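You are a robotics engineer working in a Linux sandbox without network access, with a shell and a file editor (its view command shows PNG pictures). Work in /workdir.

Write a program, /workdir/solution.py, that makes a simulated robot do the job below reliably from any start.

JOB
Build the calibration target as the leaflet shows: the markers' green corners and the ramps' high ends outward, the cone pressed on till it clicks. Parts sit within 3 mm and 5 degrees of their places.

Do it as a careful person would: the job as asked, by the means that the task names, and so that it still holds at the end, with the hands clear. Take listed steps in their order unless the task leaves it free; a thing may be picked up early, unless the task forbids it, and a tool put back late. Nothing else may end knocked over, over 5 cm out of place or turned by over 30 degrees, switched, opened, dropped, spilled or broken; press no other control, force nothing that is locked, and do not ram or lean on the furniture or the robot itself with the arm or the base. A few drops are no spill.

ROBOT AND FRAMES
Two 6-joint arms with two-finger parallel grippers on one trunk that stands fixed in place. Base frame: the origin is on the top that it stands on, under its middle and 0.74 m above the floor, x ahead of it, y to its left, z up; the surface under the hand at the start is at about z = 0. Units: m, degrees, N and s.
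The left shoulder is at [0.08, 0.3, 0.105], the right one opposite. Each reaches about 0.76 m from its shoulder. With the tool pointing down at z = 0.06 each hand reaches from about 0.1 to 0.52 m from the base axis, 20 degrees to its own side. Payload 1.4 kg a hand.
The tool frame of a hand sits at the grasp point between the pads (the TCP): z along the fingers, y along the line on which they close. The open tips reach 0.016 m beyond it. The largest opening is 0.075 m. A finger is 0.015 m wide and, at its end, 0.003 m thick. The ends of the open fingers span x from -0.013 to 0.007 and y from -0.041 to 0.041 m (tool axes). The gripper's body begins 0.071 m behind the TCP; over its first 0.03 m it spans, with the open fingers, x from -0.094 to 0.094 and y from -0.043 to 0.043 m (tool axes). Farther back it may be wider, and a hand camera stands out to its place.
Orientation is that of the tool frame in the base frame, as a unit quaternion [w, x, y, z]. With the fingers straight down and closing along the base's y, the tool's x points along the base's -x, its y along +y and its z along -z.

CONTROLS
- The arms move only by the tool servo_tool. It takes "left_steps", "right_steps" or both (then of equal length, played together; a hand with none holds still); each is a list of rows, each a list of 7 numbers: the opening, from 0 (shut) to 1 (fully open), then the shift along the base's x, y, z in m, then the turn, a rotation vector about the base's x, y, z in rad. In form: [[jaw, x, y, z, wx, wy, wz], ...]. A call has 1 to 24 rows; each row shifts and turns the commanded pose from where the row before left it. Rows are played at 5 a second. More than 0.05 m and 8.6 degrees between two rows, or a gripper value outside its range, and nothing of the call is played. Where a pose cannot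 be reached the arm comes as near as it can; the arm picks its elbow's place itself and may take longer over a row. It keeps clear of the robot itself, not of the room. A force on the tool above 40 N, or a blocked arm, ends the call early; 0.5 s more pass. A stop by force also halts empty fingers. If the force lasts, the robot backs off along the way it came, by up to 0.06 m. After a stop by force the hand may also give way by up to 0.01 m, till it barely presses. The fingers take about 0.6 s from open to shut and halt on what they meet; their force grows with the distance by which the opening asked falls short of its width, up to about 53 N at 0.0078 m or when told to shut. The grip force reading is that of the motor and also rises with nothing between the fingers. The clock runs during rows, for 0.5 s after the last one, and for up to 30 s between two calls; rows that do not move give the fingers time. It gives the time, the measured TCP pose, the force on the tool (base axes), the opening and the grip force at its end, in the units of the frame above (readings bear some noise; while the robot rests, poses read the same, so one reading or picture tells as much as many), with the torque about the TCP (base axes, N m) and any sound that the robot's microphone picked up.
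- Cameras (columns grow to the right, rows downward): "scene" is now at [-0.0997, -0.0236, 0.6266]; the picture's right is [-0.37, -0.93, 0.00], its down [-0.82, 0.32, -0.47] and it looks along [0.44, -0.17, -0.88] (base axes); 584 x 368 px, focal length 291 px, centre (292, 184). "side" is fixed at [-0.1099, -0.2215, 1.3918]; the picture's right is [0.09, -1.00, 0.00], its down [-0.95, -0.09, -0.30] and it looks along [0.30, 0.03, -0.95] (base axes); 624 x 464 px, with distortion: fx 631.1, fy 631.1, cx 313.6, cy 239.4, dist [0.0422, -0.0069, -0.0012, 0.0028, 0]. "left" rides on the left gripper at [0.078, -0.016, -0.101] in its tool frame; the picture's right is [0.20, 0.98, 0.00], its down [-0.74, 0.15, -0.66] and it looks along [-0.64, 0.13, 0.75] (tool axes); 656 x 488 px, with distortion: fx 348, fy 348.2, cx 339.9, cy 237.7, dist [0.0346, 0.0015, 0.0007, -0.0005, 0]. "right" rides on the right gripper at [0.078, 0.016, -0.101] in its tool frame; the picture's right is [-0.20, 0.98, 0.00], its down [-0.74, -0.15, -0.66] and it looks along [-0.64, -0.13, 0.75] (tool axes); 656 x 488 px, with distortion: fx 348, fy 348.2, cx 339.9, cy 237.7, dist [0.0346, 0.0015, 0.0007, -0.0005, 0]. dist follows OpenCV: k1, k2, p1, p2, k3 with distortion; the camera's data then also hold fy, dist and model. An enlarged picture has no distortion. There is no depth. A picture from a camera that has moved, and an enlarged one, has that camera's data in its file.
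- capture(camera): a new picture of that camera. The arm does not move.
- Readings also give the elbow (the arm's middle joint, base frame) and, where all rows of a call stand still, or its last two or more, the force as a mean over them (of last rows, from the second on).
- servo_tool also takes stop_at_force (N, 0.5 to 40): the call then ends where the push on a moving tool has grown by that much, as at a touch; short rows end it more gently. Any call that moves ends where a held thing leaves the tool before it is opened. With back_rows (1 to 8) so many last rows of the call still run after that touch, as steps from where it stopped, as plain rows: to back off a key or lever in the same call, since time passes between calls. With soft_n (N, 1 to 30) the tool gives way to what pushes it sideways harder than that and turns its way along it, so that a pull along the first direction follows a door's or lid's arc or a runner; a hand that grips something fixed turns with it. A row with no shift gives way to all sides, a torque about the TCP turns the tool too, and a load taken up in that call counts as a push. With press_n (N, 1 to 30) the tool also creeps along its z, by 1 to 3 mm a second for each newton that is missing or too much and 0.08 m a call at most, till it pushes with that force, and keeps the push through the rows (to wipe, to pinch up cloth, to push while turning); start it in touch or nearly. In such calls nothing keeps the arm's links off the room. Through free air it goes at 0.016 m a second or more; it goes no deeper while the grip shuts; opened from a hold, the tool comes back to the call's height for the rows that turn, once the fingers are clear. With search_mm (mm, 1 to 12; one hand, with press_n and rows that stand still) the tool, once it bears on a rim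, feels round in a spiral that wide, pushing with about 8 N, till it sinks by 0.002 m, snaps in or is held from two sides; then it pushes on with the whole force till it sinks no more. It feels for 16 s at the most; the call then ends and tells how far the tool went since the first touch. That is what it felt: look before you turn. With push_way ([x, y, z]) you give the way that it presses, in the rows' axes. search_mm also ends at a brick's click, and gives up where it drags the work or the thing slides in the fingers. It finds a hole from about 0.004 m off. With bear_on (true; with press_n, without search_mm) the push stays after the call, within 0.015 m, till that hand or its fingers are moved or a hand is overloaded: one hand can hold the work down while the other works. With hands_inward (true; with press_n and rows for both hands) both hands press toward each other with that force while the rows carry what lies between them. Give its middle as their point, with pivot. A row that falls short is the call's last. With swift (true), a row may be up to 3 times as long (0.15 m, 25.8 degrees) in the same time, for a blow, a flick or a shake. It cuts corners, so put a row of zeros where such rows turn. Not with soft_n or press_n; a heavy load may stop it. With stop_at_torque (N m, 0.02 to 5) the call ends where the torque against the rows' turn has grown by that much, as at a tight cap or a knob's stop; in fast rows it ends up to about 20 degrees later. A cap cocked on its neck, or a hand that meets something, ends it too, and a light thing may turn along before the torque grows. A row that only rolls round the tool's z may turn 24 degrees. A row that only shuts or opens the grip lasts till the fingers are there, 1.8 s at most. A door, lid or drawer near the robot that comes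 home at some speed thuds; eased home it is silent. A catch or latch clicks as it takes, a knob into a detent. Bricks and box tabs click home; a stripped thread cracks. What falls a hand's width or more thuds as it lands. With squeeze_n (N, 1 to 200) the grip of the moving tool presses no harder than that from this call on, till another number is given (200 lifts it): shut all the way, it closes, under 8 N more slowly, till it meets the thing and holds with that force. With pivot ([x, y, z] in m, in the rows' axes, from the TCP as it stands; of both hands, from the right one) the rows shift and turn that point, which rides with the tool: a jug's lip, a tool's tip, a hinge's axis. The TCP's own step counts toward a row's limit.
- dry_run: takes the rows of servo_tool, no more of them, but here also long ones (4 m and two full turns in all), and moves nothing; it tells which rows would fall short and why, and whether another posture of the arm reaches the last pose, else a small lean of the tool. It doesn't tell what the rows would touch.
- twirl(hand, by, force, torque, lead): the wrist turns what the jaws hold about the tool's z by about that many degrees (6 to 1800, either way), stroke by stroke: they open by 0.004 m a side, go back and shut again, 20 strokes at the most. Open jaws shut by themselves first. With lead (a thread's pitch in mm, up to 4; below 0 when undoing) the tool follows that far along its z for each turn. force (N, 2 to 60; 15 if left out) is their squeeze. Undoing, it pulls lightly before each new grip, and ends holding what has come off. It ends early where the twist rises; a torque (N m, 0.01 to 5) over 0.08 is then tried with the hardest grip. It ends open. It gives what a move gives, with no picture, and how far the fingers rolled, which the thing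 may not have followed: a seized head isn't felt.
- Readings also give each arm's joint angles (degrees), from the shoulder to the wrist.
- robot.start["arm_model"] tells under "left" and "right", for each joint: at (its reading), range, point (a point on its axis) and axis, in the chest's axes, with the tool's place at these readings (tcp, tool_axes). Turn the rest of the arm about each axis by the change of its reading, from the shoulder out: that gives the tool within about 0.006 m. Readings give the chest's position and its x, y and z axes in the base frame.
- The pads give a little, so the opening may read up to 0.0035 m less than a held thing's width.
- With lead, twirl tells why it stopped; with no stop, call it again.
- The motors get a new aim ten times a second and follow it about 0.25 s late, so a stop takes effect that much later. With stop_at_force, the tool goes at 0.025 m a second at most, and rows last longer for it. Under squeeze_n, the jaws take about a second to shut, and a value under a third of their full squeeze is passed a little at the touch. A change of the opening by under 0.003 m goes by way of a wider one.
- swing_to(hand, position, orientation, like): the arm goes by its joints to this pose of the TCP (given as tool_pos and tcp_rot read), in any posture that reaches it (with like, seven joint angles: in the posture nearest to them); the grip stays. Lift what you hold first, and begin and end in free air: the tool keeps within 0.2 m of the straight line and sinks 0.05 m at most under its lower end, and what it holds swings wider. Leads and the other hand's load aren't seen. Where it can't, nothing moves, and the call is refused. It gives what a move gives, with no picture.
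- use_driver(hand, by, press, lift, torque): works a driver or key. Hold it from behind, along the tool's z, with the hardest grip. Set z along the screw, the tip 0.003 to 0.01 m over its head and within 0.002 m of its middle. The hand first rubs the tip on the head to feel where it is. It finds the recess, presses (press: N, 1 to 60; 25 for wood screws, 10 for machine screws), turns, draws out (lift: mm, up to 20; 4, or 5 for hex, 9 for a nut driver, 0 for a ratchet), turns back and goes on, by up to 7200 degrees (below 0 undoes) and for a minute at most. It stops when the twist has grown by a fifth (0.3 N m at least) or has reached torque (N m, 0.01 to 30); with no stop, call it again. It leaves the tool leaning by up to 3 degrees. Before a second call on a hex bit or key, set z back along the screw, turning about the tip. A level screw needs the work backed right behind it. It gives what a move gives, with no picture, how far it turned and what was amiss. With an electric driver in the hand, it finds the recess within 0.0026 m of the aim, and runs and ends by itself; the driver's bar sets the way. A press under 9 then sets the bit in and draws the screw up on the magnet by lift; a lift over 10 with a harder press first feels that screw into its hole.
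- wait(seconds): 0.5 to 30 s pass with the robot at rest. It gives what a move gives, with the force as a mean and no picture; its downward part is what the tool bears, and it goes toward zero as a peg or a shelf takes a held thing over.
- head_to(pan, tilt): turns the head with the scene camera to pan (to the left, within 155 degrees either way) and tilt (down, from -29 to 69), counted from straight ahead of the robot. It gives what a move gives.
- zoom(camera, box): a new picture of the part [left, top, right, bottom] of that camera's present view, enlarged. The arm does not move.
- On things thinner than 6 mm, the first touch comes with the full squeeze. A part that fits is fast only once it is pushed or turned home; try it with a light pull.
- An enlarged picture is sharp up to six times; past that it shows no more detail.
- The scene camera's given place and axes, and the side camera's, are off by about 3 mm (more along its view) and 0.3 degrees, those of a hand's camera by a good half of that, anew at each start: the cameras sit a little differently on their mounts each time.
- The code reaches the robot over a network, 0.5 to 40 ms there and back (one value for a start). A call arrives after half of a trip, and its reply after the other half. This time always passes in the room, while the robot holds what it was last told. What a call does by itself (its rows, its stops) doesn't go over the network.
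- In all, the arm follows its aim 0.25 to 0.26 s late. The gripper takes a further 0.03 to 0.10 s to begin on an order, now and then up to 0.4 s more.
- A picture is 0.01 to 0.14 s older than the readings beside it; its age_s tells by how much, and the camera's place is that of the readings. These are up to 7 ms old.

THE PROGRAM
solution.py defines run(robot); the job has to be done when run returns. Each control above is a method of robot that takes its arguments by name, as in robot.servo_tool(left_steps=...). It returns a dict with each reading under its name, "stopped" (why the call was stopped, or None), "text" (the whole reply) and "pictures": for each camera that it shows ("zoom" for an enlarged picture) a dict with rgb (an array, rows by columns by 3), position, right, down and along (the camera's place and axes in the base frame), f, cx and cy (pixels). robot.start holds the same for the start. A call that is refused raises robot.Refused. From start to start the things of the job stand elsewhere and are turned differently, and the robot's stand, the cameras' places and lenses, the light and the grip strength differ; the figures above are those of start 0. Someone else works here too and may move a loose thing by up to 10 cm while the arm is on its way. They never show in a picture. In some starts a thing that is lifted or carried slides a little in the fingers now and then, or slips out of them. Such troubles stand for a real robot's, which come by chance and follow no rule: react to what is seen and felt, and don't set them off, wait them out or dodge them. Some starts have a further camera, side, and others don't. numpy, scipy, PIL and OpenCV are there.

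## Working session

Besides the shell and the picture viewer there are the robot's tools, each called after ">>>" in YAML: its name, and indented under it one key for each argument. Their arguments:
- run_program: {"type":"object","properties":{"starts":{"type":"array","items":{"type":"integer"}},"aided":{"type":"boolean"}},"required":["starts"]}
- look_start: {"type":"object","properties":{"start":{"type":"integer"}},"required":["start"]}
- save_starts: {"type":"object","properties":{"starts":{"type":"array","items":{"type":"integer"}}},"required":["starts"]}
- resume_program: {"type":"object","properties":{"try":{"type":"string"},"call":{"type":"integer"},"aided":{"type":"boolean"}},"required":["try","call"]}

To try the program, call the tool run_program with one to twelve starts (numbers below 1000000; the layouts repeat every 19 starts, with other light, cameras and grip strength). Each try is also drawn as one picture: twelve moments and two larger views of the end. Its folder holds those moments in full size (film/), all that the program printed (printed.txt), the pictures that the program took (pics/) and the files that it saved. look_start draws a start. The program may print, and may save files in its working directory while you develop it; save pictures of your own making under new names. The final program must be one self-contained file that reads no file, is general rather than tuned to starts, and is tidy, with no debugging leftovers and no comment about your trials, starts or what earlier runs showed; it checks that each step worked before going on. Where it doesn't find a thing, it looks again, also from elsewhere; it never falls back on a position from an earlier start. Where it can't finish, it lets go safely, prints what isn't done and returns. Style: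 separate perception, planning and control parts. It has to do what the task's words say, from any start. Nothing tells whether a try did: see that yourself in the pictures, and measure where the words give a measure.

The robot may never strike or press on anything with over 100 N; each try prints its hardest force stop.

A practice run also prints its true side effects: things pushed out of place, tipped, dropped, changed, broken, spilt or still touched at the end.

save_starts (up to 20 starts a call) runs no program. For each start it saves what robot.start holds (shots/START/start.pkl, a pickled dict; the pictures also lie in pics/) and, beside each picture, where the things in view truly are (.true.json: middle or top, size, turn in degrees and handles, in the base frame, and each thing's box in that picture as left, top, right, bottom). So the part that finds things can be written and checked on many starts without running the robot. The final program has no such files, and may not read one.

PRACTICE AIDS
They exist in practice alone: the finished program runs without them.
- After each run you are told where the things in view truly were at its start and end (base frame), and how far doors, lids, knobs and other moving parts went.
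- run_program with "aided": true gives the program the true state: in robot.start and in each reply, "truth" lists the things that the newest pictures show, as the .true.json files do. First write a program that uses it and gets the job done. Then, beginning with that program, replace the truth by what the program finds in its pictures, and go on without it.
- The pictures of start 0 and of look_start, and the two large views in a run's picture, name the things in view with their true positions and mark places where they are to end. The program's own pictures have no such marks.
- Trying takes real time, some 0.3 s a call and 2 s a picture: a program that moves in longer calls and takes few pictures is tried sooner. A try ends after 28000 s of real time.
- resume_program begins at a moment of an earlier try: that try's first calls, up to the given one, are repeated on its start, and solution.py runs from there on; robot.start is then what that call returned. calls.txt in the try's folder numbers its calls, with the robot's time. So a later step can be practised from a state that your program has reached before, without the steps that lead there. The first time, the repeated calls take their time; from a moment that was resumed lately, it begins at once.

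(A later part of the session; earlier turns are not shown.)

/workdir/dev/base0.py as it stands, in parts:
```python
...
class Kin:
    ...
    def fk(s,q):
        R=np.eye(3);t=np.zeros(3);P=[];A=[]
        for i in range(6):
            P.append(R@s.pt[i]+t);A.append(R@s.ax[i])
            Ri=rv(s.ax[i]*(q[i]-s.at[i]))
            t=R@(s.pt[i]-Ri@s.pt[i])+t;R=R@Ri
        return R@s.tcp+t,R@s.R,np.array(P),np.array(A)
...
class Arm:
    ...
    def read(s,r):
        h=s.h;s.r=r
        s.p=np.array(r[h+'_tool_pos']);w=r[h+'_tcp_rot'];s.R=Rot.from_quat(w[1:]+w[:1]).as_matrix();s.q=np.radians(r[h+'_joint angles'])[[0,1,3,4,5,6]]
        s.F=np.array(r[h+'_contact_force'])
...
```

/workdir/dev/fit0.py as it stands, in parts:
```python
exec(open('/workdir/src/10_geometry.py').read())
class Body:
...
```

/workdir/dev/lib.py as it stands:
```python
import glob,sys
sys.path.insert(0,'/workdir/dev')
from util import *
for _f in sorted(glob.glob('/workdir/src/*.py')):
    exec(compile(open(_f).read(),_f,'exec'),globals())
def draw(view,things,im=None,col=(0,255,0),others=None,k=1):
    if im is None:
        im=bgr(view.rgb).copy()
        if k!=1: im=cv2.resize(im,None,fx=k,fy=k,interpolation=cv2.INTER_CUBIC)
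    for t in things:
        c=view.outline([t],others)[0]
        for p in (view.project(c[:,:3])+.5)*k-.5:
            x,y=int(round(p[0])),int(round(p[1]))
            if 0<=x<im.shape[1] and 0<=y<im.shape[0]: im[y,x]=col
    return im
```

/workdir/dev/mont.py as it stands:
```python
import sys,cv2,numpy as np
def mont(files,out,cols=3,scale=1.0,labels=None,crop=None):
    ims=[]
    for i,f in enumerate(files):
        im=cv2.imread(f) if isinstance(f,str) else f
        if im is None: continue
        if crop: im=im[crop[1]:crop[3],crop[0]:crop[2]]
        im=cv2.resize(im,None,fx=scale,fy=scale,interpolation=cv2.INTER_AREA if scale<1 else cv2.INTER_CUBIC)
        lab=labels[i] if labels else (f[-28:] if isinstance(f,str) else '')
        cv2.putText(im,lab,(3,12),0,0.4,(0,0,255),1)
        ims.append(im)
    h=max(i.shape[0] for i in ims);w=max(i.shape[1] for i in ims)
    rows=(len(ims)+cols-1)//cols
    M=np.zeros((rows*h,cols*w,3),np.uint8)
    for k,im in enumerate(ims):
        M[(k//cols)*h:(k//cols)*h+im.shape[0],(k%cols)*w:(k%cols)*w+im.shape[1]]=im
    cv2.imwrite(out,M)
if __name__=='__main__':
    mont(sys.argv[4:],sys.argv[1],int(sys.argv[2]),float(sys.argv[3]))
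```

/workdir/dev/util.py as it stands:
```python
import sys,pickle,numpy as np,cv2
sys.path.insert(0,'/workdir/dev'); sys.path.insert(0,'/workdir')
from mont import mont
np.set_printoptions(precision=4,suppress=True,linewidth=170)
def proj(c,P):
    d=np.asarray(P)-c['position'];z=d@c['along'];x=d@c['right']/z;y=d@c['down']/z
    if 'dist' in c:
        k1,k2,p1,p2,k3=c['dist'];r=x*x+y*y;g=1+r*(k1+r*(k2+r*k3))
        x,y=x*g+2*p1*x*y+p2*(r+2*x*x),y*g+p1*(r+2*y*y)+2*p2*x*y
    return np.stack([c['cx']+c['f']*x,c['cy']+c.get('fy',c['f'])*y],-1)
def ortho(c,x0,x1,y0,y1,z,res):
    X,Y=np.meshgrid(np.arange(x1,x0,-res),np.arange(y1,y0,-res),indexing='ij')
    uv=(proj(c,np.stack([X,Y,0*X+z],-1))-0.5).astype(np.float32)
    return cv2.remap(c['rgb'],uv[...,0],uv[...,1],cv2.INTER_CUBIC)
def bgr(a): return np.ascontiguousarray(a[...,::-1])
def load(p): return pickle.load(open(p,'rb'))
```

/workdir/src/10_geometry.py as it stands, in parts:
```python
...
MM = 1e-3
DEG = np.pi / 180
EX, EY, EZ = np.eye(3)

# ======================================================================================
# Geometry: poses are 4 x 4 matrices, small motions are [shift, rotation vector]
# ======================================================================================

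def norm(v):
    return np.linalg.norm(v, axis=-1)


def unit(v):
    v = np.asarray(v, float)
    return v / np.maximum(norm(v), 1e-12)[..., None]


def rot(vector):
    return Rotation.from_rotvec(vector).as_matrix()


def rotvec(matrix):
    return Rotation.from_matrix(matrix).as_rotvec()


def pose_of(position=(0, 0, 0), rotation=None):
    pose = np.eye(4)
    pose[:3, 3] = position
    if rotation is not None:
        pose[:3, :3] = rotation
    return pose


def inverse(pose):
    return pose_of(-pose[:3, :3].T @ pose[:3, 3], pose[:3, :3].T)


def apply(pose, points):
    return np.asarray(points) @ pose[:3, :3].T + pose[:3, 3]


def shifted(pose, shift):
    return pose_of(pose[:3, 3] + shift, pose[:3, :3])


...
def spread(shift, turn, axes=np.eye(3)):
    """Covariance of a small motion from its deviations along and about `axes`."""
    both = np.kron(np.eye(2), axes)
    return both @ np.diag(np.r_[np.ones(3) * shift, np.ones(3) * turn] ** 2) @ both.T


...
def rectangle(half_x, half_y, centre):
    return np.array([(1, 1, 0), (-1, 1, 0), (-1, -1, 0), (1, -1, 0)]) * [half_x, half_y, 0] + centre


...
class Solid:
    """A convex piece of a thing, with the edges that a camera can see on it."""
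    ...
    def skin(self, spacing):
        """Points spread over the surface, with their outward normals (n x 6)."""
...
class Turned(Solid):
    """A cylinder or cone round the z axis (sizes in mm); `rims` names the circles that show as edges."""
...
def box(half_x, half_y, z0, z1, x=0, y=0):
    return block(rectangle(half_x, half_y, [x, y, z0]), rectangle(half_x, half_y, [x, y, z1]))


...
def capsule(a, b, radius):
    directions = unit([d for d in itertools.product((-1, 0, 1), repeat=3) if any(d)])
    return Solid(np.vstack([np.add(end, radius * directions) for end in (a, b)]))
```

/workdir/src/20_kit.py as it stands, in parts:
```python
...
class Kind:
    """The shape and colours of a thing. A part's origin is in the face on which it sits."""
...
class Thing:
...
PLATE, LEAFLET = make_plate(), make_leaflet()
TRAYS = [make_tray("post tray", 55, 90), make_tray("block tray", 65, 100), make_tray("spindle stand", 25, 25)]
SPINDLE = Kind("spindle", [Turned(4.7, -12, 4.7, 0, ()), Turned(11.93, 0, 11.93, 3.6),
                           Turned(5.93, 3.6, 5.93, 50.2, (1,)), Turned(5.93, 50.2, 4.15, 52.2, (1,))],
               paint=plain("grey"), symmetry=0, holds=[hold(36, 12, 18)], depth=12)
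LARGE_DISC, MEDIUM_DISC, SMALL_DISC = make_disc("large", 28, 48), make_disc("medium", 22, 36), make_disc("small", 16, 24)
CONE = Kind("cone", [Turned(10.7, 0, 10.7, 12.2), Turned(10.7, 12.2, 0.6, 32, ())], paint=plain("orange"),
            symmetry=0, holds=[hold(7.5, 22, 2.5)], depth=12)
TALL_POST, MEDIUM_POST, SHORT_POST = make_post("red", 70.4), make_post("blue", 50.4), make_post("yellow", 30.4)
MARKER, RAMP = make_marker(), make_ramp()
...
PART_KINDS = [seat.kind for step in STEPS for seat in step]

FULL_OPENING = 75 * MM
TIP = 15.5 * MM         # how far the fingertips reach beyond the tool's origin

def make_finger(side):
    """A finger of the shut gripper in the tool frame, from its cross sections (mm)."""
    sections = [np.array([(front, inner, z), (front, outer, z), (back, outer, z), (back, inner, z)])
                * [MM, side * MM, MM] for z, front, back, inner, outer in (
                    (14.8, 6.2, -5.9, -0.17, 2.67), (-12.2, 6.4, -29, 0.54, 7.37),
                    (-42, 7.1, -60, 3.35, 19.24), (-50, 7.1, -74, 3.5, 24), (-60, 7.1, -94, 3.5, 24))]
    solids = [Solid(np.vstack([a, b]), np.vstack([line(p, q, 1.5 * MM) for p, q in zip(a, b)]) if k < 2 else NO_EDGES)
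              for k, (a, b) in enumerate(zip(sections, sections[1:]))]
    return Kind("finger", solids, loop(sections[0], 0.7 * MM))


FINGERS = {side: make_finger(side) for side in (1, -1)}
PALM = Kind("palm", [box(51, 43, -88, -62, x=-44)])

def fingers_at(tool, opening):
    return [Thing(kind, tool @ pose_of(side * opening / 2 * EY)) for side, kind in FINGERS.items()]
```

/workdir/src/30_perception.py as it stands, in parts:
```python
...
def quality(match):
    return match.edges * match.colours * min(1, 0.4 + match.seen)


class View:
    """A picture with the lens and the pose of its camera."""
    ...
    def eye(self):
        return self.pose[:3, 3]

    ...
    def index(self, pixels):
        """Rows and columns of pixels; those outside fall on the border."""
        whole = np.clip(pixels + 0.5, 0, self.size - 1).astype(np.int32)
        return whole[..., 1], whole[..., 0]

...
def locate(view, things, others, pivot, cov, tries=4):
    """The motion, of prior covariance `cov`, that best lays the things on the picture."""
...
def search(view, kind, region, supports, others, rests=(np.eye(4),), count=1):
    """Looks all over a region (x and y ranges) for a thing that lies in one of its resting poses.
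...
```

View /workdir/view/m21.png

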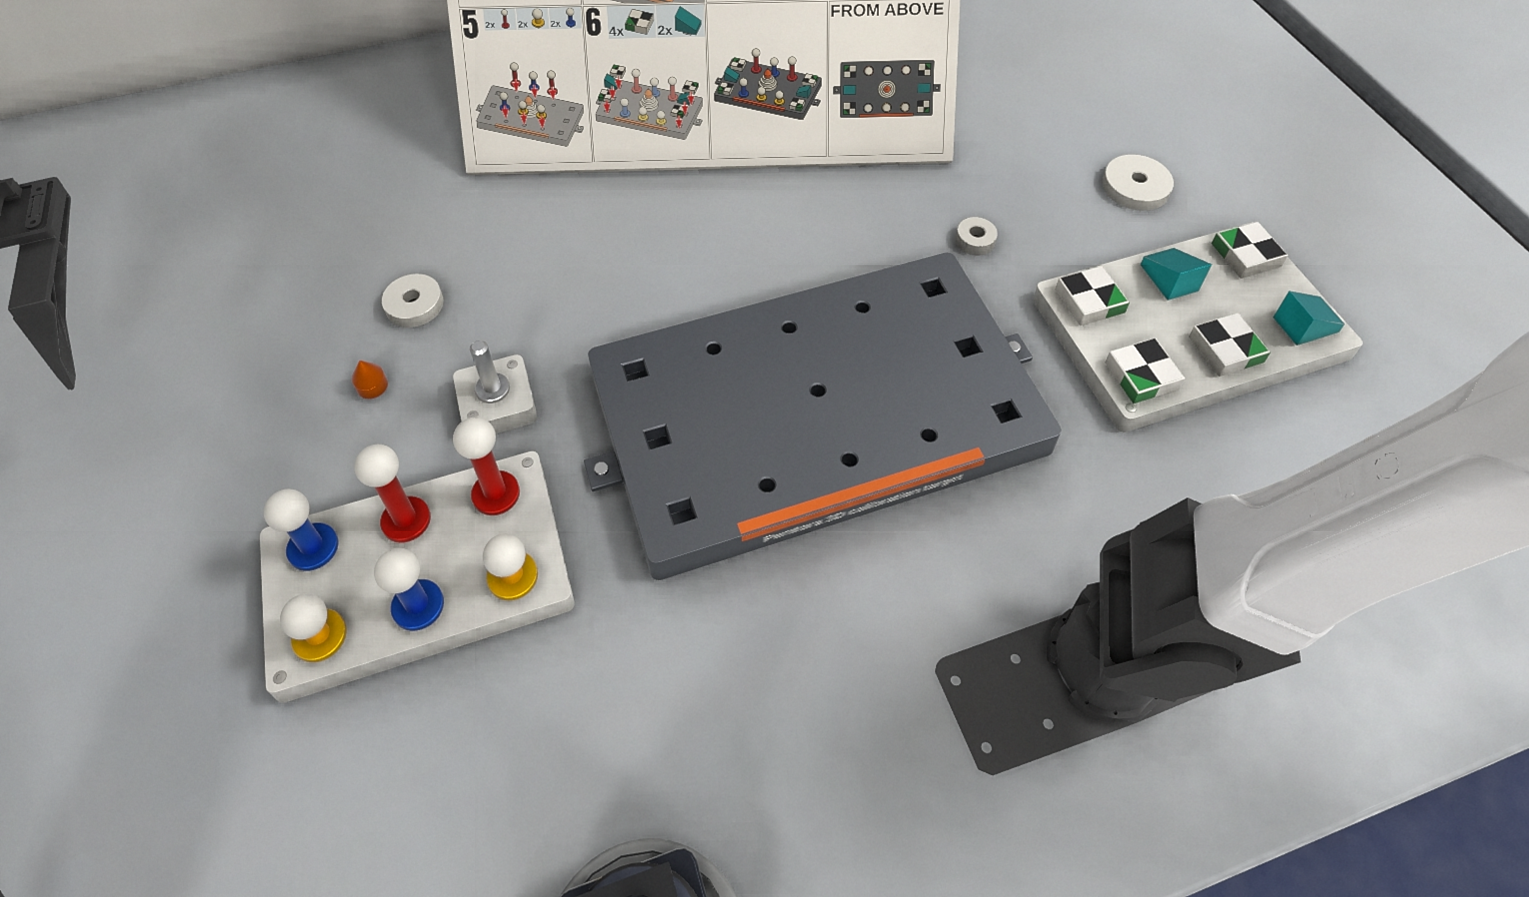

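```bash
cd /workdir && cat > dev/t_search.py <<'EOF'
import sys,time;sys.path.insert(0,'dev')
from lib import *
REG=((0.1,0.62),(-0.7,0.32))
for s in sys.argv[1:]:
    L=load(f'runs/005_start{s}/log.pkl');v=View(L['mos']);w=View(L['whole'])
    t0=time.time()
    f=search(v,PLATE,REG,[],[]);print(s,'plate',[(t.pose[:3,3].round(4),round(rotvec(t.pose[:3,:3])[2]/DEG,1),round(quality(m),2)) for t,m in f[:3]],round(time.time()-t0,1))
    plate=f[0][0]
    m=locate(v,[plate],[],v.eye,spread(4*MM,0.4*DEG));print(m.step/np.r_[[MM]*3,[DEG]*3],quality(m))
    known=[];sup=[plate]
    t0=time.time();f=search(w,LEAFLET,((0.35,0.7),(-0.6,0.3)),[],[plate]);print('leaf',[(t.pose[:3,3].round(4),round(rotvec(t.pose[:3,:3])[2]/DEG,1),round(quality(m),2)) for t,m in f[:3]],round(time.time()-t0,1))
    known.append(f[0][0])
    for k in TRAYS:
        t0=time.time();f=search(v,k,REG,[],sup+known);print(k.name,[(t.pose[:3,3].round(4),round(rotvec(t.pose[:3,:3])[2]/DEG,1),round(quality(m),2)) for t,m in f[:3]],round(time.time()-t0,1))
        sup.append(f[0][0])
    for k in (TALL_POST,MEDIUM_POST,SHORT_POST,RAMP,MARKER,CONE,LARGE_DISC,MEDIUM_DISC,SMALL_DISC,SPINDLE):
        n=PART_KINDS.count(k)
        t0=time.time();f=search(v,k,REG,sup,known,count=n);print(k.name,[(t.pose[:3,3].round(4),round(rotvec(t.pose[:3,:3])[2]/DEG),round(m.edges,2),round(m.colours,2)) for t,m in f[:n+1]],round(time.time()-t0,1))
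        known+=[t for t,m in f[:n]]
    cv2.imwrite(f'view/s{s}.png',draw(v,sup+known))
EOF
rm -f view/*.png; python3 dev/t_search.py 21 27 | sed 's/np.float64//g;s/array//g'
```

```text
21 plate [(([ 0.2895, -0.2008, -0.    ]), (0.2), (0.78)), (([ 0.2897, -0.2589, -0.    ]), (0.1), (0.3)), (([ 0.2839, -0.1487,  0.    ]), (4.5), (0.14))] 7.2
[-0.2976  1.0715 -2.475  -0.1085 -0.1153 -0.0432] 0.7876079532991275
leaf [(([ 0.5484, -0.2032,  0.0002]), (-16.6), (0.78)), (([ 0.5737, -0.136 ,  0.    ]), (169.2), (0.49)), (([ 0.5795, -0.0927,  0.    ]), (170.7), (0.43))] 1.7
post tray [(([0.2561, 0.0835, 0.    ]), (0.1), (0.87)), (([ 0.277, -0.486,  0.   ]), (0.3), (0.5)), (([ 0.2742, -0.5065,  0.    ]), (178.8), (0.47))] 8.2
block tray [(([ 0.2673, -0.4966,  0.    ]), (-0.0), (0.85)), (([ 0.2673, -0.4754,  0.    ]), (-179.9), (0.63)), (([ 0.232 , -0.4612,  0.    ]), (90.3), (0.42))] 6.3
spindle stand [(([0.3692, 0.0138, 0.    ]), (0.1), (0.8)), (([ 0.4078, -0.5335,  0.    ]), (21.0), (0.27))] 4.6
red ball post [(([0.2867, 0.0259, 0.018 ]), 0, (0.73), 1.0), (([0.2865, 0.0838, 0.018 ]), 0, (0.69), 1.0), (([0.2864, 0.1417, 0.018 ]), 0, (0.42), 0.5)] 0.4
blue ball post [(([0.2863, 0.1417, 0.018 ]), 0, (0.71), 1.0), (([0.2265, 0.0838, 0.018 ]), 0, (0.7), 1.0), (([0.3107, 0.1592, 0.018 ]), 0, (0.11), 0.59)] 0.3
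yellow ball post [(([0.2266, 0.0259, 0.018 ]), 0, (0.64), 1.0), (([0.2266, 0.1417, 0.018 ]), 0, (0.59), 1.0), (([0.2459, 0.0007, 0.018 ]), 0, (0.12), 0.5)] 0.3
ramp block [(([ 0.3037, -0.4964,  0.0181]), -179, (0.83), 1.0), (([ 0.2315, -0.5667,  0.0182]), 90, (0.82), 1.0), (([ 0.3074, -0.5169,  0.0182]), 127, (0.32), 1.0)] 2.9
corner marker [(([ 0.3036, -0.5665,  0.0184]), 0, (0.73), 0.98), (([ 0.2316, -0.4268,  0.0176]), 90, (0.71), 0.99), (([ 0.3036, -0.4266,  0.0178]), -180, (0.7), 0.99), (([ 0.2316, -0.4968,  0.018 ]), 180, (0.69), 0.95), (([ 0.2141, -0.4072,  0.0175]), -91, (0.47), 0.8)] 3.5
cone [(([ 0.4134,  0.0975, -0.    ]), 0, (0.85), 1.0), (([ 0.1989, -0.2742,  0.02  ]), 0, (0.38), 0.63)] 0.3
large step disc [(([ 0.4112, -0.5402,  0.    ]), 0, (0.76), 1.0), (([ 0.2269, -0.4232,  0.0176]), 0, (0.31), 1.0)] 0.9
medium step disc [(([0.4797, 0.0589, 0.    ]), 0, (0.81), 1.0), (([ 0.3996, -0.3816,  0.    ]), 0, (0.31), 1.0)] 0.8
small step disc [(([ 0.3995, -0.3823,  0.    ]), 0, (0.71), 1.0), (([ 0.2863, -0.0466, -0.    ]), 0, (0.41), 1.0)] 0.8
spindle [(([0.3692, 0.0139, 0.018 ]), 0, (0.67), 1.0), (([ 0.3502, -0.0059,  0.018 ]), 0, (0.33), 1.0)] 0.9
27 plate [(([ 0.2857, -0.2064, -0.    ]), (0.1), (0.78)), (([ 0.2859, -0.2643, -0.    ]), (0.1), (0.31)), (([ 0.2806, -0.1531,  0.    ]), (4.4), (0.15))] 7.7
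[-0.2651  0.5211 -1.9463 -0.069  -0.0926 -0.0242] 0.7879041302719574
leaf [(([ 0.4947, -0.2982,  0.0002]), (-7.4), (0.75)), (([ 0.6032, -0.3088, -0.    ]), (174.9), (0.58)), (([ 0.5997, -0.3528,  0.    ]), (163.0), (0.32))] 1.7
post tray [(([0.2526, 0.0786, 0.    ]), (0.1), (0.85)), (([ 0.2731, -0.4922,  0.    ]), (0.3), (0.48)), (([ 0.2701, -0.5127,  0.    ]), (178.8), (0.48))] 8.0
block tray [(([ 0.2634, -0.5028,  0.    ]), (179.8), (0.84)), (([ 0.2633, -0.4813,  0.    ]), (-0.0), (0.64)), (([ 0.2633, -0.4547,  0.    ]), (-179.9), (0.58))] 6.5
spindle stand [(([0.3656, 0.0086, 0.    ]), (0.1), (0.81)), (([ 0.3906, -0.5007,  0.    ]), (8.9), (0.23))] 4.4
red ball post [(([0.2832, 0.0208, 0.0179]), 0, (0.74), 1.0), (([0.2831, 0.0789, 0.018 ]), 0, (0.71), 1.0), (([0.2829, 0.1368, 0.0181]), 0, (0.42), 0.5)] 0.3
blue ball post [(([0.2231, 0.0789, 0.018 ]), 0, (0.76), 1.0), (([0.2828, 0.1368, 0.0181]), 0, (0.68), 1.0), (([0.3251, 0.157 , 0.    ]), 0, (0.14), 0.5)] 0.3
yellow ball post [(([0.2232, 0.0209, 0.0179]), 0, (0.69), 1.0), (([0.223 , 0.1369, 0.0181]), 0, (0.64), 1.0), (([ 0.1979,  0.152 , -0.    ]), 0, (0.17), 0.5)] 0.3
ramp block [(([ 0.2273, -0.5729,  0.0185]), 90, (0.83), 1.0), (([ 0.2998, -0.5026,  0.018 ]), -179, (0.82), 1.0), (([ 0.3033, -0.5231,  0.0182]), 127, (0.32), 1.0)] 2.9
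corner marker [(([ 0.3   , -0.4328,  0.0176]), -180, (0.73), 1.0), (([ 0.2278, -0.4329,  0.0175]), 90, (0.72), 0.99), (([ 0.2995, -0.5726,  0.0185]), 0, (0.72), 0.98), (([ 0.2276, -0.503 ,  0.018 ]), 180, (0.69), 0.95), (([ 0.2105, -0.4132,  0.0173]), -91, (0.44), 0.77)] 3.4
cone [(([ 0.4759,  0.1211, -0.    ]), 0, (0.78), 1.0), (([ 0.1979, -0.2761,  0.0264]), 0, (0.15), 0.79)] 0.2
large step disc [(([ 0.3968, -0.5057,  0.    ]), 0, (0.78), 1.0), (([ 0.4537,  0.0184, -0.    ]), 0, (0.33), 1.0)] 1.0
medium step disc [(([0.4537, 0.0182, 0.    ]), 0, (0.84), 1.0), (([0.3539, 0.005 , 0.018 ]), 0, (0.27), 1.0)] 0.8
small step disc [(([ 0.4106, -0.4264, -0.    ]), 0, (0.73), 1.0), (([ 0.2828, -0.0517, -0.    ]), 0, (0.42), 1.0)] 0.8
spindle [(([0.3657, 0.0087, 0.018 ]), 0, (0.66), 1.0), (([ 0.347 , -0.0109,  0.018 ]), 0, (0.34), 1.0)] 1.0
```

```bash
cd /workdir && cat > dev/an8.py <<'EOF'
import sys;sys.path.insert(0,'dev')
from util import *
from base0 import Kin
for run,s in (('003',0),('003',5),('003',10),('004',3),('004',8)):
    L=[l for l in load(f'runs/{run}_start{s}/log.pkl') if 'r' in l and l['h']=='right']
    S=load(f'shots/{s}/start.pkl');k=Kin(S['arm_model']['right'],np.array(S['chest position']))
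    T=[];E=[];FK=[]
    for l in L:
        p,R,P,A=k.fk(l['q']);J=np.r_[np.cross(A,p-P).T,A.T]
        T.append(J.T@np.r_[l['r']['right_contact_force'],l['r']['right_torque']]);E.append(l['cq']-l['q']);FK.append(p-l['p'])
    T=np.array(T);E=np.array(E)
    print(run,s,len(L),'fk err',np.mean(FK,0)*1e3,np.std(FK,0)*1e3)
    for j in range(6):
        a=np.polyfit(E[:,j],T[:,j],1);res=T[:,j]-np.polyval(a,E[:,j])
        print('  j',j+1,'K',a.round(2),'res deg',round(np.degrees(res.std()/abs(a[0])),3),'lag range',np.degrees([E[:,j].min(),E[:,j].max()]).round(2))
print(L[0]['r']['text'])
print({k:v for k,v in S['pictures']['right'].items() if k!='rgb'}); print(S['arm_model']['right'])
L=[l for l in load(f'runs/003_start5/log.pkl') if 'r' in l]
for a,b in list(zip(L,L[1:]))[-26:]: print(b['tag'],'dcmd',np.degrees(b['cq']-a['cq']).round(2),'dq',np.degrees(b['q']-a['q']).round(1),'lag',np.degrees(b['cq']-b['q']).round(2))
EOF
python3 dev/an8.py
```

```text
003 0 62 fk err [ 0.0793  0.235  -0.0939] [0.2007 0.1876 0.2032]
  j 1 K [-37.09   0.03] res deg 0.23 lag range [-0.53  0.34]
  j 2 K [9.37 0.1 ] res deg 1.838 lag range [-1.11  1.09]
  j 3 K [-83.44  -0.01] res deg 0.335 lag range [-1.17  0.81]
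  j 4 K [ 4.09 -0.11] res deg 7.801 lag range [-0.59  0.53]
  j 5 K [-4.31 -0.04] res deg 1.897 lag range [-0.51  0.56]
  j 6 K [-6.03  0.01] res deg 0.633 lag range [-0.77  0.98]
003 5 62 fk err [-0.0898 -0.0353  0.0348] [0.2149 0.1968 0.1786]
  j 1 K [-25.6    0.02] res deg 0.366 lag range [-0.51  0.47]
  j 2 K [14.07  0.13] res deg 1.069 lag range [-0.83  0.74]
  j 3 K [-99.7   -0.08] res deg 0.318 lag range [-0.67  0.72]
  j 4 K [15.46 -0.13] res deg 2.218 lag range [-0.65  0.4 ]
  j 5 K [-0.64 -0.02] res deg 12.19 lag range [-0.59  0.7 ]
  j 6 K [-5.43  0.02] res deg 0.774 lag range [-0.75  0.91]
003 10 62 fk err [-0.0381  0.0004 -0.0586] [0.2126 0.1962 0.191 ]
  j 1 K [-25.94   0.04] res deg 0.435 lag range [-0.5  0.6]
  j 2 K [17.65  0.06] res deg 1.018 lag range [-1.    0.83]
  j 3 K [-83.19  -0.18] res deg 0.355 lag range [-1.    0.99]
  j 4 K [ 7.63 -0.11] res deg 3.938 lag range [-0.92  0.77]
  j 5 K [-6.61 -0.01] res deg 1.488 lag range [-0.71  0.5 ]
  j 6 K [-6.56  0.03] res deg 0.665 lag range [-1.03  0.93]
004 3 29 fk err [-0.1481 -0.063   0.0294] [0.2329 0.1741 0.2256]
  j 1 K [-51.49   0.04] res deg 0.237 lag range [-0.49  0.42]
  j 2 K [22.21  0.08] res deg 0.978 lag range [-0.81  1.29]
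  j 3 K [-95.6   -0.05] res deg 0.442 lag range [-1.59  0.77]
  j 4 K [46.75  0.15] res deg 0.953 lag range [-0.41  1.11]
  j 5 K [ 6.62 -0.  ] res deg 1.681 lag range [-0.84  0.36]
  j 6 K [-9.41 -0.03] res deg 0.491 lag range [-0.58  0.63]
004 8 29 fk err [-0.1505  0.0161  0.0899] [0.2294 0.1973 0.258 ]
  j 1 K [-57.92  -0.02] res deg 0.359 lag range [-0.5   0.38]
  j 2 K [27.25  0.03] res deg 0.852 lag range [-0.82  0.77]
  j 3 K [-116.47   -0.04] res deg 0.368 lag range [-0.93  0.71]
  j 4 K [11.72  0.19] res deg 4.202 lag range [-0.69  0.57]
  j 5 K [6.9  0.02] res deg 1.69 lag range [-0.63  0.5 ]
  j 6 K [-4.8  -0.02] res deg 0.972 lag range [-0.57  0.68]
time: 3.3
left_tool_pos: [0.3968, 0.2948, 0.113]
left_tcp_rot: [-0.008, 0.001, 1.0, -0.004]
left_contact_force: [0.1, 0.4, -0.2]
left_torque: [-0.01, -0.02, 0.01]
left_grip_width: 0.075
left_grasp_force: 0.1
left_joint angles: [0.6, 25.3, 0.0, 76.5, 79.1, 89.5, 0.5]
left_elbow: [0.1932, 0.2991, 0.3441]
right_tool_pos: [0.3043, -0.2994, 0.1492]
right_tcp_rot: [0.002, 0.0, 1.0, 0.002]
right_contact_force: [5.1, -0.3, 2.3]
right_torque: [0.03, 0.0, -0.02]
right_grip_width: 0.075
right_grasp_force: 0.0
right_joint angles: [0.0, 3.5, 0.0, 95.5, 80.8, 89.8, 0.0]
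right_elbow: [0.0961, -0.3, 0.369]
right joints allow a turn about the tool's z of: [120.0, -120.0]
chest position: [-0.0001, -0.0, 0.1051]
chest axes: [[1.0, 0.0, 0.0], [0.0, 1.0, 0.0], [0.0, 0.0, 1.0]]
head pan, tilt: [-10.2, 52.8]
{'position': array([ 0.1119, -0.6109,  0.2184]), 'right': array([ 0.2098,  0.9776, -0.013 ]), 'down': array([ 0.7413, -0.1504,  0.6541]), 'along': array([ 0.6375, -0.1469, -0.7563]), 'f': 348.0, 'cx': 339.9, 'cy': 237.7, 'fy': 348.2, 'dist': array([ 0.0346,  0.0015,  0.0007, -0.0005,  0.    ]), 'model': 'radial', 'age_s': 0.032}
{'at': [-62.17, 21.83, 0.0, 80.43, 77.34, 90.56, -61.78], 'range': [[-148.0, 173.0], [-88.0, 118.0], [0.0, 0.0], [2.0, 175.0], [-88.0, 88.0], [2.0, 178.0], [-118.0, 118.0]], 'point': [[0.06, -0.3, -0.0409], [0.0694, -0.3177, 0.0], [0.0694, -0.3177, 0.0], [0.1152, -0.4045, 0.2451], [0.2329, -0.6275, 0.2517], [0.2516, -0.6629, 0.178], [0.233, -0.6283, 0.1424]], 'axis': [[0.0, 0.0, 1.0], [0.8843, 0.4669, 0.0], [0.0, 0.0, 0.0], [0.8843, 0.4669, 0.0], [0.8843, 0.4669, 0.0], [-0.4669, 0.8843, -0.0069], [-0.0054, -0.0107, -0.9999]], 'slides': [False, False, False, False, False, False, False], 'tcp': [0.1882, -0.6294, 0.0117], 'tool_axes': [[-1.0, 0.0068, 0.0054], [0.0067, 0.9999, -0.0108], [-0.0054, -0.0107, -0.9999]]}
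step01 dcmd [-0.16  0.39 -0.43  0.04  0.   -0.16] dq [-0.2  0.2 -0.3  0.   0.   0. ] lag [-0.08  0.64 -0.67  0.33  0.2   0.12]
step0-1 dcmd [ 0.16 -0.39  0.43 -0.04 -0.    0.16] dq [0.1 0.  0.  0.1 0.  0. ] lag [-0.02  0.24 -0.24  0.19  0.2   0.28]
step0-1 dcmd [ 0.16 -0.39  0.43 -0.03 -0.    0.16] dq [0.2 0.  0.  0.  0.  0.1] lag [-0.06 -0.15  0.19  0.16  0.2   0.34]
step0-1 dcmd [ 0.16 -0.39  0.42 -0.03 -0.    0.16] dq [0.  0.  0.1 0.  0.  0. ] lag [ 0.1  -0.55  0.51  0.13  0.2   0.5 ]
step0-1 dcmd [ 0.16 -0.39  0.42 -0.03 -0.    0.16] dq [ 0.  -0.2  0.6  0.   0.   0. ] lag [ 0.26 -0.74  0.33  0.1   0.2   0.67]
step0-1 dcmd [ 0.17 -0.39  0.42 -0.03 -0.    0.17] dq [ 0.1 -0.3  0.3  0.   0.   0.1] lag [ 0.33 -0.83  0.45  0.07  0.2   0.73]
step11 dcmd [ 0.37  0.18 -0.19  0.01 -0.    0.37] dq [0.4 0.  0.  0.1 0.  0.4] lag [ 0.29 -0.65  0.26 -0.02  0.2   0.7 ]
step11 dcmd [ 0.36  0.18 -0.19  0.01 -0.    0.36] dq [0.3 0.  0.  0.  0.  0.3] lag [ 0.36 -0.47  0.07 -0.    0.2   0.76]
step11 dcmd [ 0.36  0.19 -0.2   0.01 -0.    0.36] dq [ 0.3  0.   0.  -0.1  0.   0.4] lag [ 0.42 -0.29 -0.13  0.11  0.2   0.72]
step11 dcmd [ 0.36  0.19 -0.2   0.01 -0.    0.36] dq [0.3 0.  0.  0.  0.  0.3] lag [ 0.47 -0.1  -0.33  0.12  0.2   0.78]
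step11 dcmd [ 0.36  0.19 -0.2   0.01 -0.    0.36] dq [0.5 0.  0.  0.  0.  0.4] lag [ 0.33  0.09 -0.54  0.14  0.2   0.73]
step1-1 dcmd [-0.36 -0.19  0.2  -0.01  0.   -0.35] dq [-0.3  0.   0.   0.   0.  -0.1] lag [ 0.27 -0.1  -0.33  0.12  0.2   0.48]
step1-1 dcmd [-0.36 -0.19  0.2  -0.01  0.   -0.36] dq [0.  0.  0.  0.1 0.  0. ] lag [-0.08 -0.29 -0.13  0.01  0.2   0.12]
step1-1 dcmd [-0.36 -0.19  0.2  -0.01  0.   -0.36] dq [-0.3  0.   0.   0.   0.  -0.2] lag [-0.14 -0.47  0.07 -0.    0.2  -0.04]
step1-1 dcmd [-0.36 -0.18  0.19 -0.01  0.   -0.36] dq [-0.4 -0.1  0.   0.   0.  -0.3] lag [-0.11 -0.55  0.26 -0.02  0.2  -0.1 ]
step1-1 dcmd [-0.36 -0.18  0.19 -0.01  0.   -0.36] dq [-0.4 -0.1  0.1 -0.1  0.  -0.3] lag [-0.07 -0.63  0.35  0.07  0.2  -0.17]
step21 dcmd [-0.   -0.05 -0.41  0.45 -0.   -0.  ] dq [ 0.   0.   0.   0.2  0.  -0.1] lag [-0.07 -0.68 -0.05  0.33  0.2  -0.07]
step21 dcmd [-0.   -0.04 -0.41  0.45 -0.   -0.  ] dq [0.  0.  0.  0.5 0.  0. ] lag [-0.07 -0.73 -0.46  0.28  0.2  -0.07]
step21 dcmd [ 0.   -0.04 -0.41  0.45  0.   -0.  ] dq [ 0.  -0.1 -0.3  0.4  0.   0. ] lag [-0.07 -0.67 -0.58  0.34  0.2  -0.07]
step21 dcmd [ 0.   -0.04 -0.42  0.45  0.   -0.  ] dq [-0.1  0.  -0.4  0.4  0.   0. ] lag [ 0.03 -0.7  -0.6   0.39  0.2  -0.07]
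step21 dcmd [ 0.   -0.03 -0.42  0.45  0.   -0.  ] dq [ 0.   0.  -0.5  0.5  0.   0. ] lag [ 0.03 -0.74 -0.52  0.34  0.2  -0.07]
step2-1 dcmd [-0.    0.03  0.42 -0.45 -0.   -0.  ] dq [ 0.   0.   0.  -0.1  0.   0. ] lag [ 0.03 -0.7  -0.1  -0.01  0.2  -0.07]
step2-1 dcmd [ 0.    0.04  0.42 -0.45  0.   -0.  ] dq [ 0.1  0.   0.  -0.2  0.   0. ] lag [-0.07 -0.67  0.32 -0.26  0.2  -0.07]
step2-1 dcmd [ 0.    0.04  0.41 -0.45  0.   -0.  ] dq [ 0.   0.   0.2 -0.3  0.   0. ] lag [-0.07 -0.63  0.53 -0.42  0.2  -0.07]
step2-1 dcmd [ 0.    0.04  0.41 -0.45  0.   -0.  ] dq [-0.1  0.   0.4 -0.5  0.  -0.1] lag [ 0.03 -0.58  0.54 -0.37  0.2   0.03]
step2-1 dcmd [ 0.    0.05  0.41 -0.45  0.   -0.  ] dq [ 0.   0.   0.4 -0.4  0.   0. ] lag [ 0.03 -0.53  0.55 -0.43  0.2   0.03]
```

```bash
cd /workdir && python3 - <<'EOF'
s=open('src/20_kit.py').read()
i=s.index('FULL_OPENING = 75')
grip=s[i:]
open('src/20_kit.py','w').write(s[:i].rstrip()+'\n')
open('src/25_robot.py','w').write('''# ======================================================================================
# The robot: shapes of its hands, and the kinematics of its arms
# ======================================================================================

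JOINTS = [0, 1, 3, 4, 5, 6]         # the entries of a joint reading that are real joints
DOWN = np.diag([-1.0, 1, -1])       # the tool pointing down, with its camera to the rear
FULL_OPENING = 75 * MM
TIP = 15.5 * MM                     # how far the fingertips reach beyond the tool's origin


'''+grip[grip.index('def make_finger'):grip.index('def fingers_at')].rstrip()+'''
MAST = Thing(Kind("mast", [Turned(55, 0, 55, 600)]), np.eye(4))
SHOULDER = Kind("shoulder", [Turned(75, 0, 75, 400)])


'''+grip[grip.index('def fingers_at'):]+'''

class HandShape:
    """Points on the surface of a hand and its wrist, in the tool frame."""

    def __init__(self, camera):
        x, y, z = camera / MM
        solids = PALM.solids + [box(17, 17, z - 25, z + 10, x + 7, y), box(40, 8, z - 30, z - 10, x - 40, y / 2)]
        wrist = capsule([-44 * MM, 0, -0.12], [-44 * MM, 0, -0.24], 48 * MM).skin(16 * MM)
        self.body = np.vstack([solid.skin(9 * MM) for solid in solids] + [wrist])[:, :3]
        self.fingers = {side: np.vstack([kind.corners] + [s.skin(7 * MM)[:, :3] for s in kind.solids])
                        for side, kind in FINGERS.items()}

    def points(self, opening):
        return np.vstack([self.body] + [p + side * opening / 2 * EY for side, p in self.fingers.items()])


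class Kinematics:
    """The nominal kinematics of an arm. Angles may be stacked (... x 6), as may poses."""

    SQUARE = np.array([0, 0, 90, 90, 90, 0]) * DEG      # upper arm upright, tool pointing down

    def __init__(self, model, chest):
        self.at = np.radians(model["at"])[JOINTS]
        self.limits = np.radians(model["range"])[JOINTS]
        self.points = np.array(model["point"])[JOINTS] + chest
        self.axes = unit(np.array(model["axis"])[JOINTS])
        self.tool = pose_of(np.add(model["tcp"], chest), rot(rotvec(np.transpose(model["tool_axes"]))))
        tool, points, axes = self.chain(self.SQUARE)
        self.base = points[0] * [1, 1, 0]
        self.signs = np.sign([axes[0, 2], axes[4, 0], axes[5, 2]])
        wrist = np.r_[points[5, :2], points[4, 2]]
        self.wrist = apply(inverse(tool), wrist)
        self.wrist_drop = points[3, 2] - wrist[2]
        # In the arm's plane a point is the complex number height + i * reach.
        self.shoulder, elbow, end = [p[2] + 1j * (p[0] - self.base[0]) for p in points[1:4]]
        self.upper_arm, self.forearm = elbow - self.shoulder, end - elbow

    def chain(self, angles):
        """The tool's pose, and a point on each joint's axis with that axis."""
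        pose = np.broadcast_to(np.eye(4), angles.shape[:-1] + (4, 4))
        turns = rot((angles - self.at)[..., None] * self.axes)
        points, axes = [], []
        for k, (point, axis) in enumerate(zip(self.points, self.axes)):
            points.append(pose[..., :3, :] @ np.r_[point, 1])
            axes.append(pose[..., :3, :3] @ axis)
            pose = pose @ pose_of(point - turns[..., k, :, :] @ point, turns[..., k, :, :])
        return pose @ self.tool, np.stack(points, -2), np.stack(axes, -2)

    def jacobian(self, angles):
        tool, points, axes = self.chain(angles)
        return np.c_[np.cross(axes, tool[:3, 3] - points), axes].T

    def solve(self, poses):
        """The elbow-up angles for tool poses; out of reach, those of the stretched arm."""
        wrist = poses[..., :3, :] @ np.r_[self.wrist, 1] - self.base
        azimuth = np.arctan2(wrist[..., 1], wrist[..., 0])
        hand = rot(-azimuth[..., None] * EZ) @ poses[..., :3, :3] @ DOWN
        pitch = np.arctan2(hand[..., 0, 2], hand[..., 2, 2])
        sway = -np.arcsin(np.clip(hand[..., 1, 2], -1, 1))
        roll = np.arctan2(hand[..., 1, 0], hand[..., 1, 1])
        span = wrist[..., 2] + 1j * norm(wrist[..., :2]) + self.wrist_drop * np.exp(1j * pitch) - self.shoulder
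        a, b = abs(self.upper_arm), abs(self.forearm)
        bend = np.arccos(np.clip((abs(span) ** 2 - a * a - b * b) / (2 * a * b), -1, 1))
        lean = np.angle(span / (a + b * np.exp(1j * bend)) / self.upper_arm)
        elbow = bend - np.angle(self.forearm / self.upper_arm)
        first, fifth, sixth = self.signs
        return self.SQUARE + np.stack([first * azimuth, lean, elbow, pitch - lean - elbow, fifth * sway, sixth * roll], -1)

    def room(self, angles):
        """How far the angles are from the joints' limits and from a nearly stretched elbow."""
        bend = angles[..., 2] - self.SQUARE[2] + np.angle(self.forearm / self.upper_arm)
        limits = np.minimum(angles - self.limits[:, 0], self.limits[:, 1] - angles).min(-1)
        return np.minimum(limits, (bend - 20 * DEG) / 2)

    def body(self, angles):
        """The whole arm, generously, as a thing that hides and blocks."""
        tool, points, _ = self.chain(angles)
        wrist = apply(tool, self.wrist)
        hand = np.vstack([rectangle(30, 60, [0, 0, 30]), rectangle(120, 75, [0, 0, -60]), rectangle(120, 65, [0, 0, -140])])
        links = [capsule(a, b, 60 * MM) for a, b in zip([self.base, *points[1:4]], [*points[1:4], wrist])]
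        return Thing(Kind("arm", links + [Solid(apply(tool, hand * MM))]), np.eye(4))
''')
s=open('src/10_geometry.py').read()
s=s.replace('''    return Rotation.from_rotvec(vector).as_matrix()
''','''    """The rotation matrices of one or more rotation vectors."""
    return Rotation.from_rotvec(np.reshape(vector, (-1, 3))).as_matrix().reshape(np.shape(vector) + (3,))
''')
s=s.replace('''def pose_of(position=(0, 0, 0), rotation=None):
    pose = np.eye(4)
    pose[:3, 3] = position
    if rotation is not None:
        pose[:3, :3] = rotation
    return pose
''','''def pose_of(position=(0, 0, 0), rotation=np.eye(3)):
    pose = np.zeros(np.broadcast_shapes(np.shape(position)[:-1], np.shape(rotation)[:-2]) + (4, 4))
    pose[..., :3, :3], pose[..., :3, 3], pose[..., 3, 3] = rotation, position, 1
    return pose
''')
s=s.replace('''    return pose_of(pose[:3, 3] + shift, pose[:3, :3])''','''    return pose_of(pose[..., :3, 3] + shift, pose[..., :3, :3])


def stepped(pose, step):
    """The pose after steps (... x 6) that shift it and turn it about its own origin."""
    return pose_of(pose[..., :3, 3] + step[..., :3], rot(step[..., 3:]) @ pose[..., :3, :3])''')
open('src/10_geometry.py','w').write(s)
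EOF
cat > dev/t_kin.py <<'EOF'
import sys,time;sys.path.insert(0,'dev')
from lib import *
for st in (0,2):
  S=load(f'shots/{st}/start.pkl')
  for h in ('left','right'):
    k=Kinematics(S['arm_model'][h],S['chest position'])
    q=np.radians([0,20,80,50,90,0])+np.random.uniform(-.6,.6,(500,6))
    t0=time.time();T=k.chain(q)[0];t1=time.time();q2=k.solve(T);print(np.abs(q2-q).max(0)/DEG,t1-t0,time.time()-t1)
    t0=time.time();k.chain(q[0]);print(time.time()-t0,k.solve(T[0])-q[0], (inverse(k.tool)@View(S['pictures'][h]).pose)[:3,3])
print(len(HandShape(np.array([.078,.016,-.101])).points(.03)))
t0=time.time();k.body(q[0]);print(time.time()-t0)
EOF
python3 dev/t_kin.py
```

```text
[0.0044 0.0088 0.0166 0.0059 0.002  0.0046] 0.0012638568878173828 0.0006456375122070312
0.00023317337036132812 [-0.0001  0.0001 -0.0002  0.0001  0.     -0.0001] [ 0.0779 -0.0166 -0.1006]
[0.0063 0.0258 0.0518 0.0298 0.0056 0.0057] 0.001104116439819336 0.0003368854522705078
0.0001761913299560547 [-0.     -0.0002  0.0004 -0.0002 -0.     -0.    ] [ 0.0775  0.0152 -0.1012]
[0.0015 0.0063 0.0121 0.0071 0.0062 0.0027] 0.0011625289916992188 0.0003592967987060547
0.0002319812774658203 [-0.     -0.0001  0.0001  0.      0.0001  0.    ] [ 0.0782 -0.0164 -0.1003]
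[0.0097 0.033  0.0668 0.0358 0.0088 0.0083] 0.0013608932495117188 0.000453948974609375
0.00020837783813476562 [ 0.0001  0.0003 -0.0005  0.0001  0.0001  0.    ] [ 0.0778  0.0155 -0.1014]
1756
0.0028886795043945312
```

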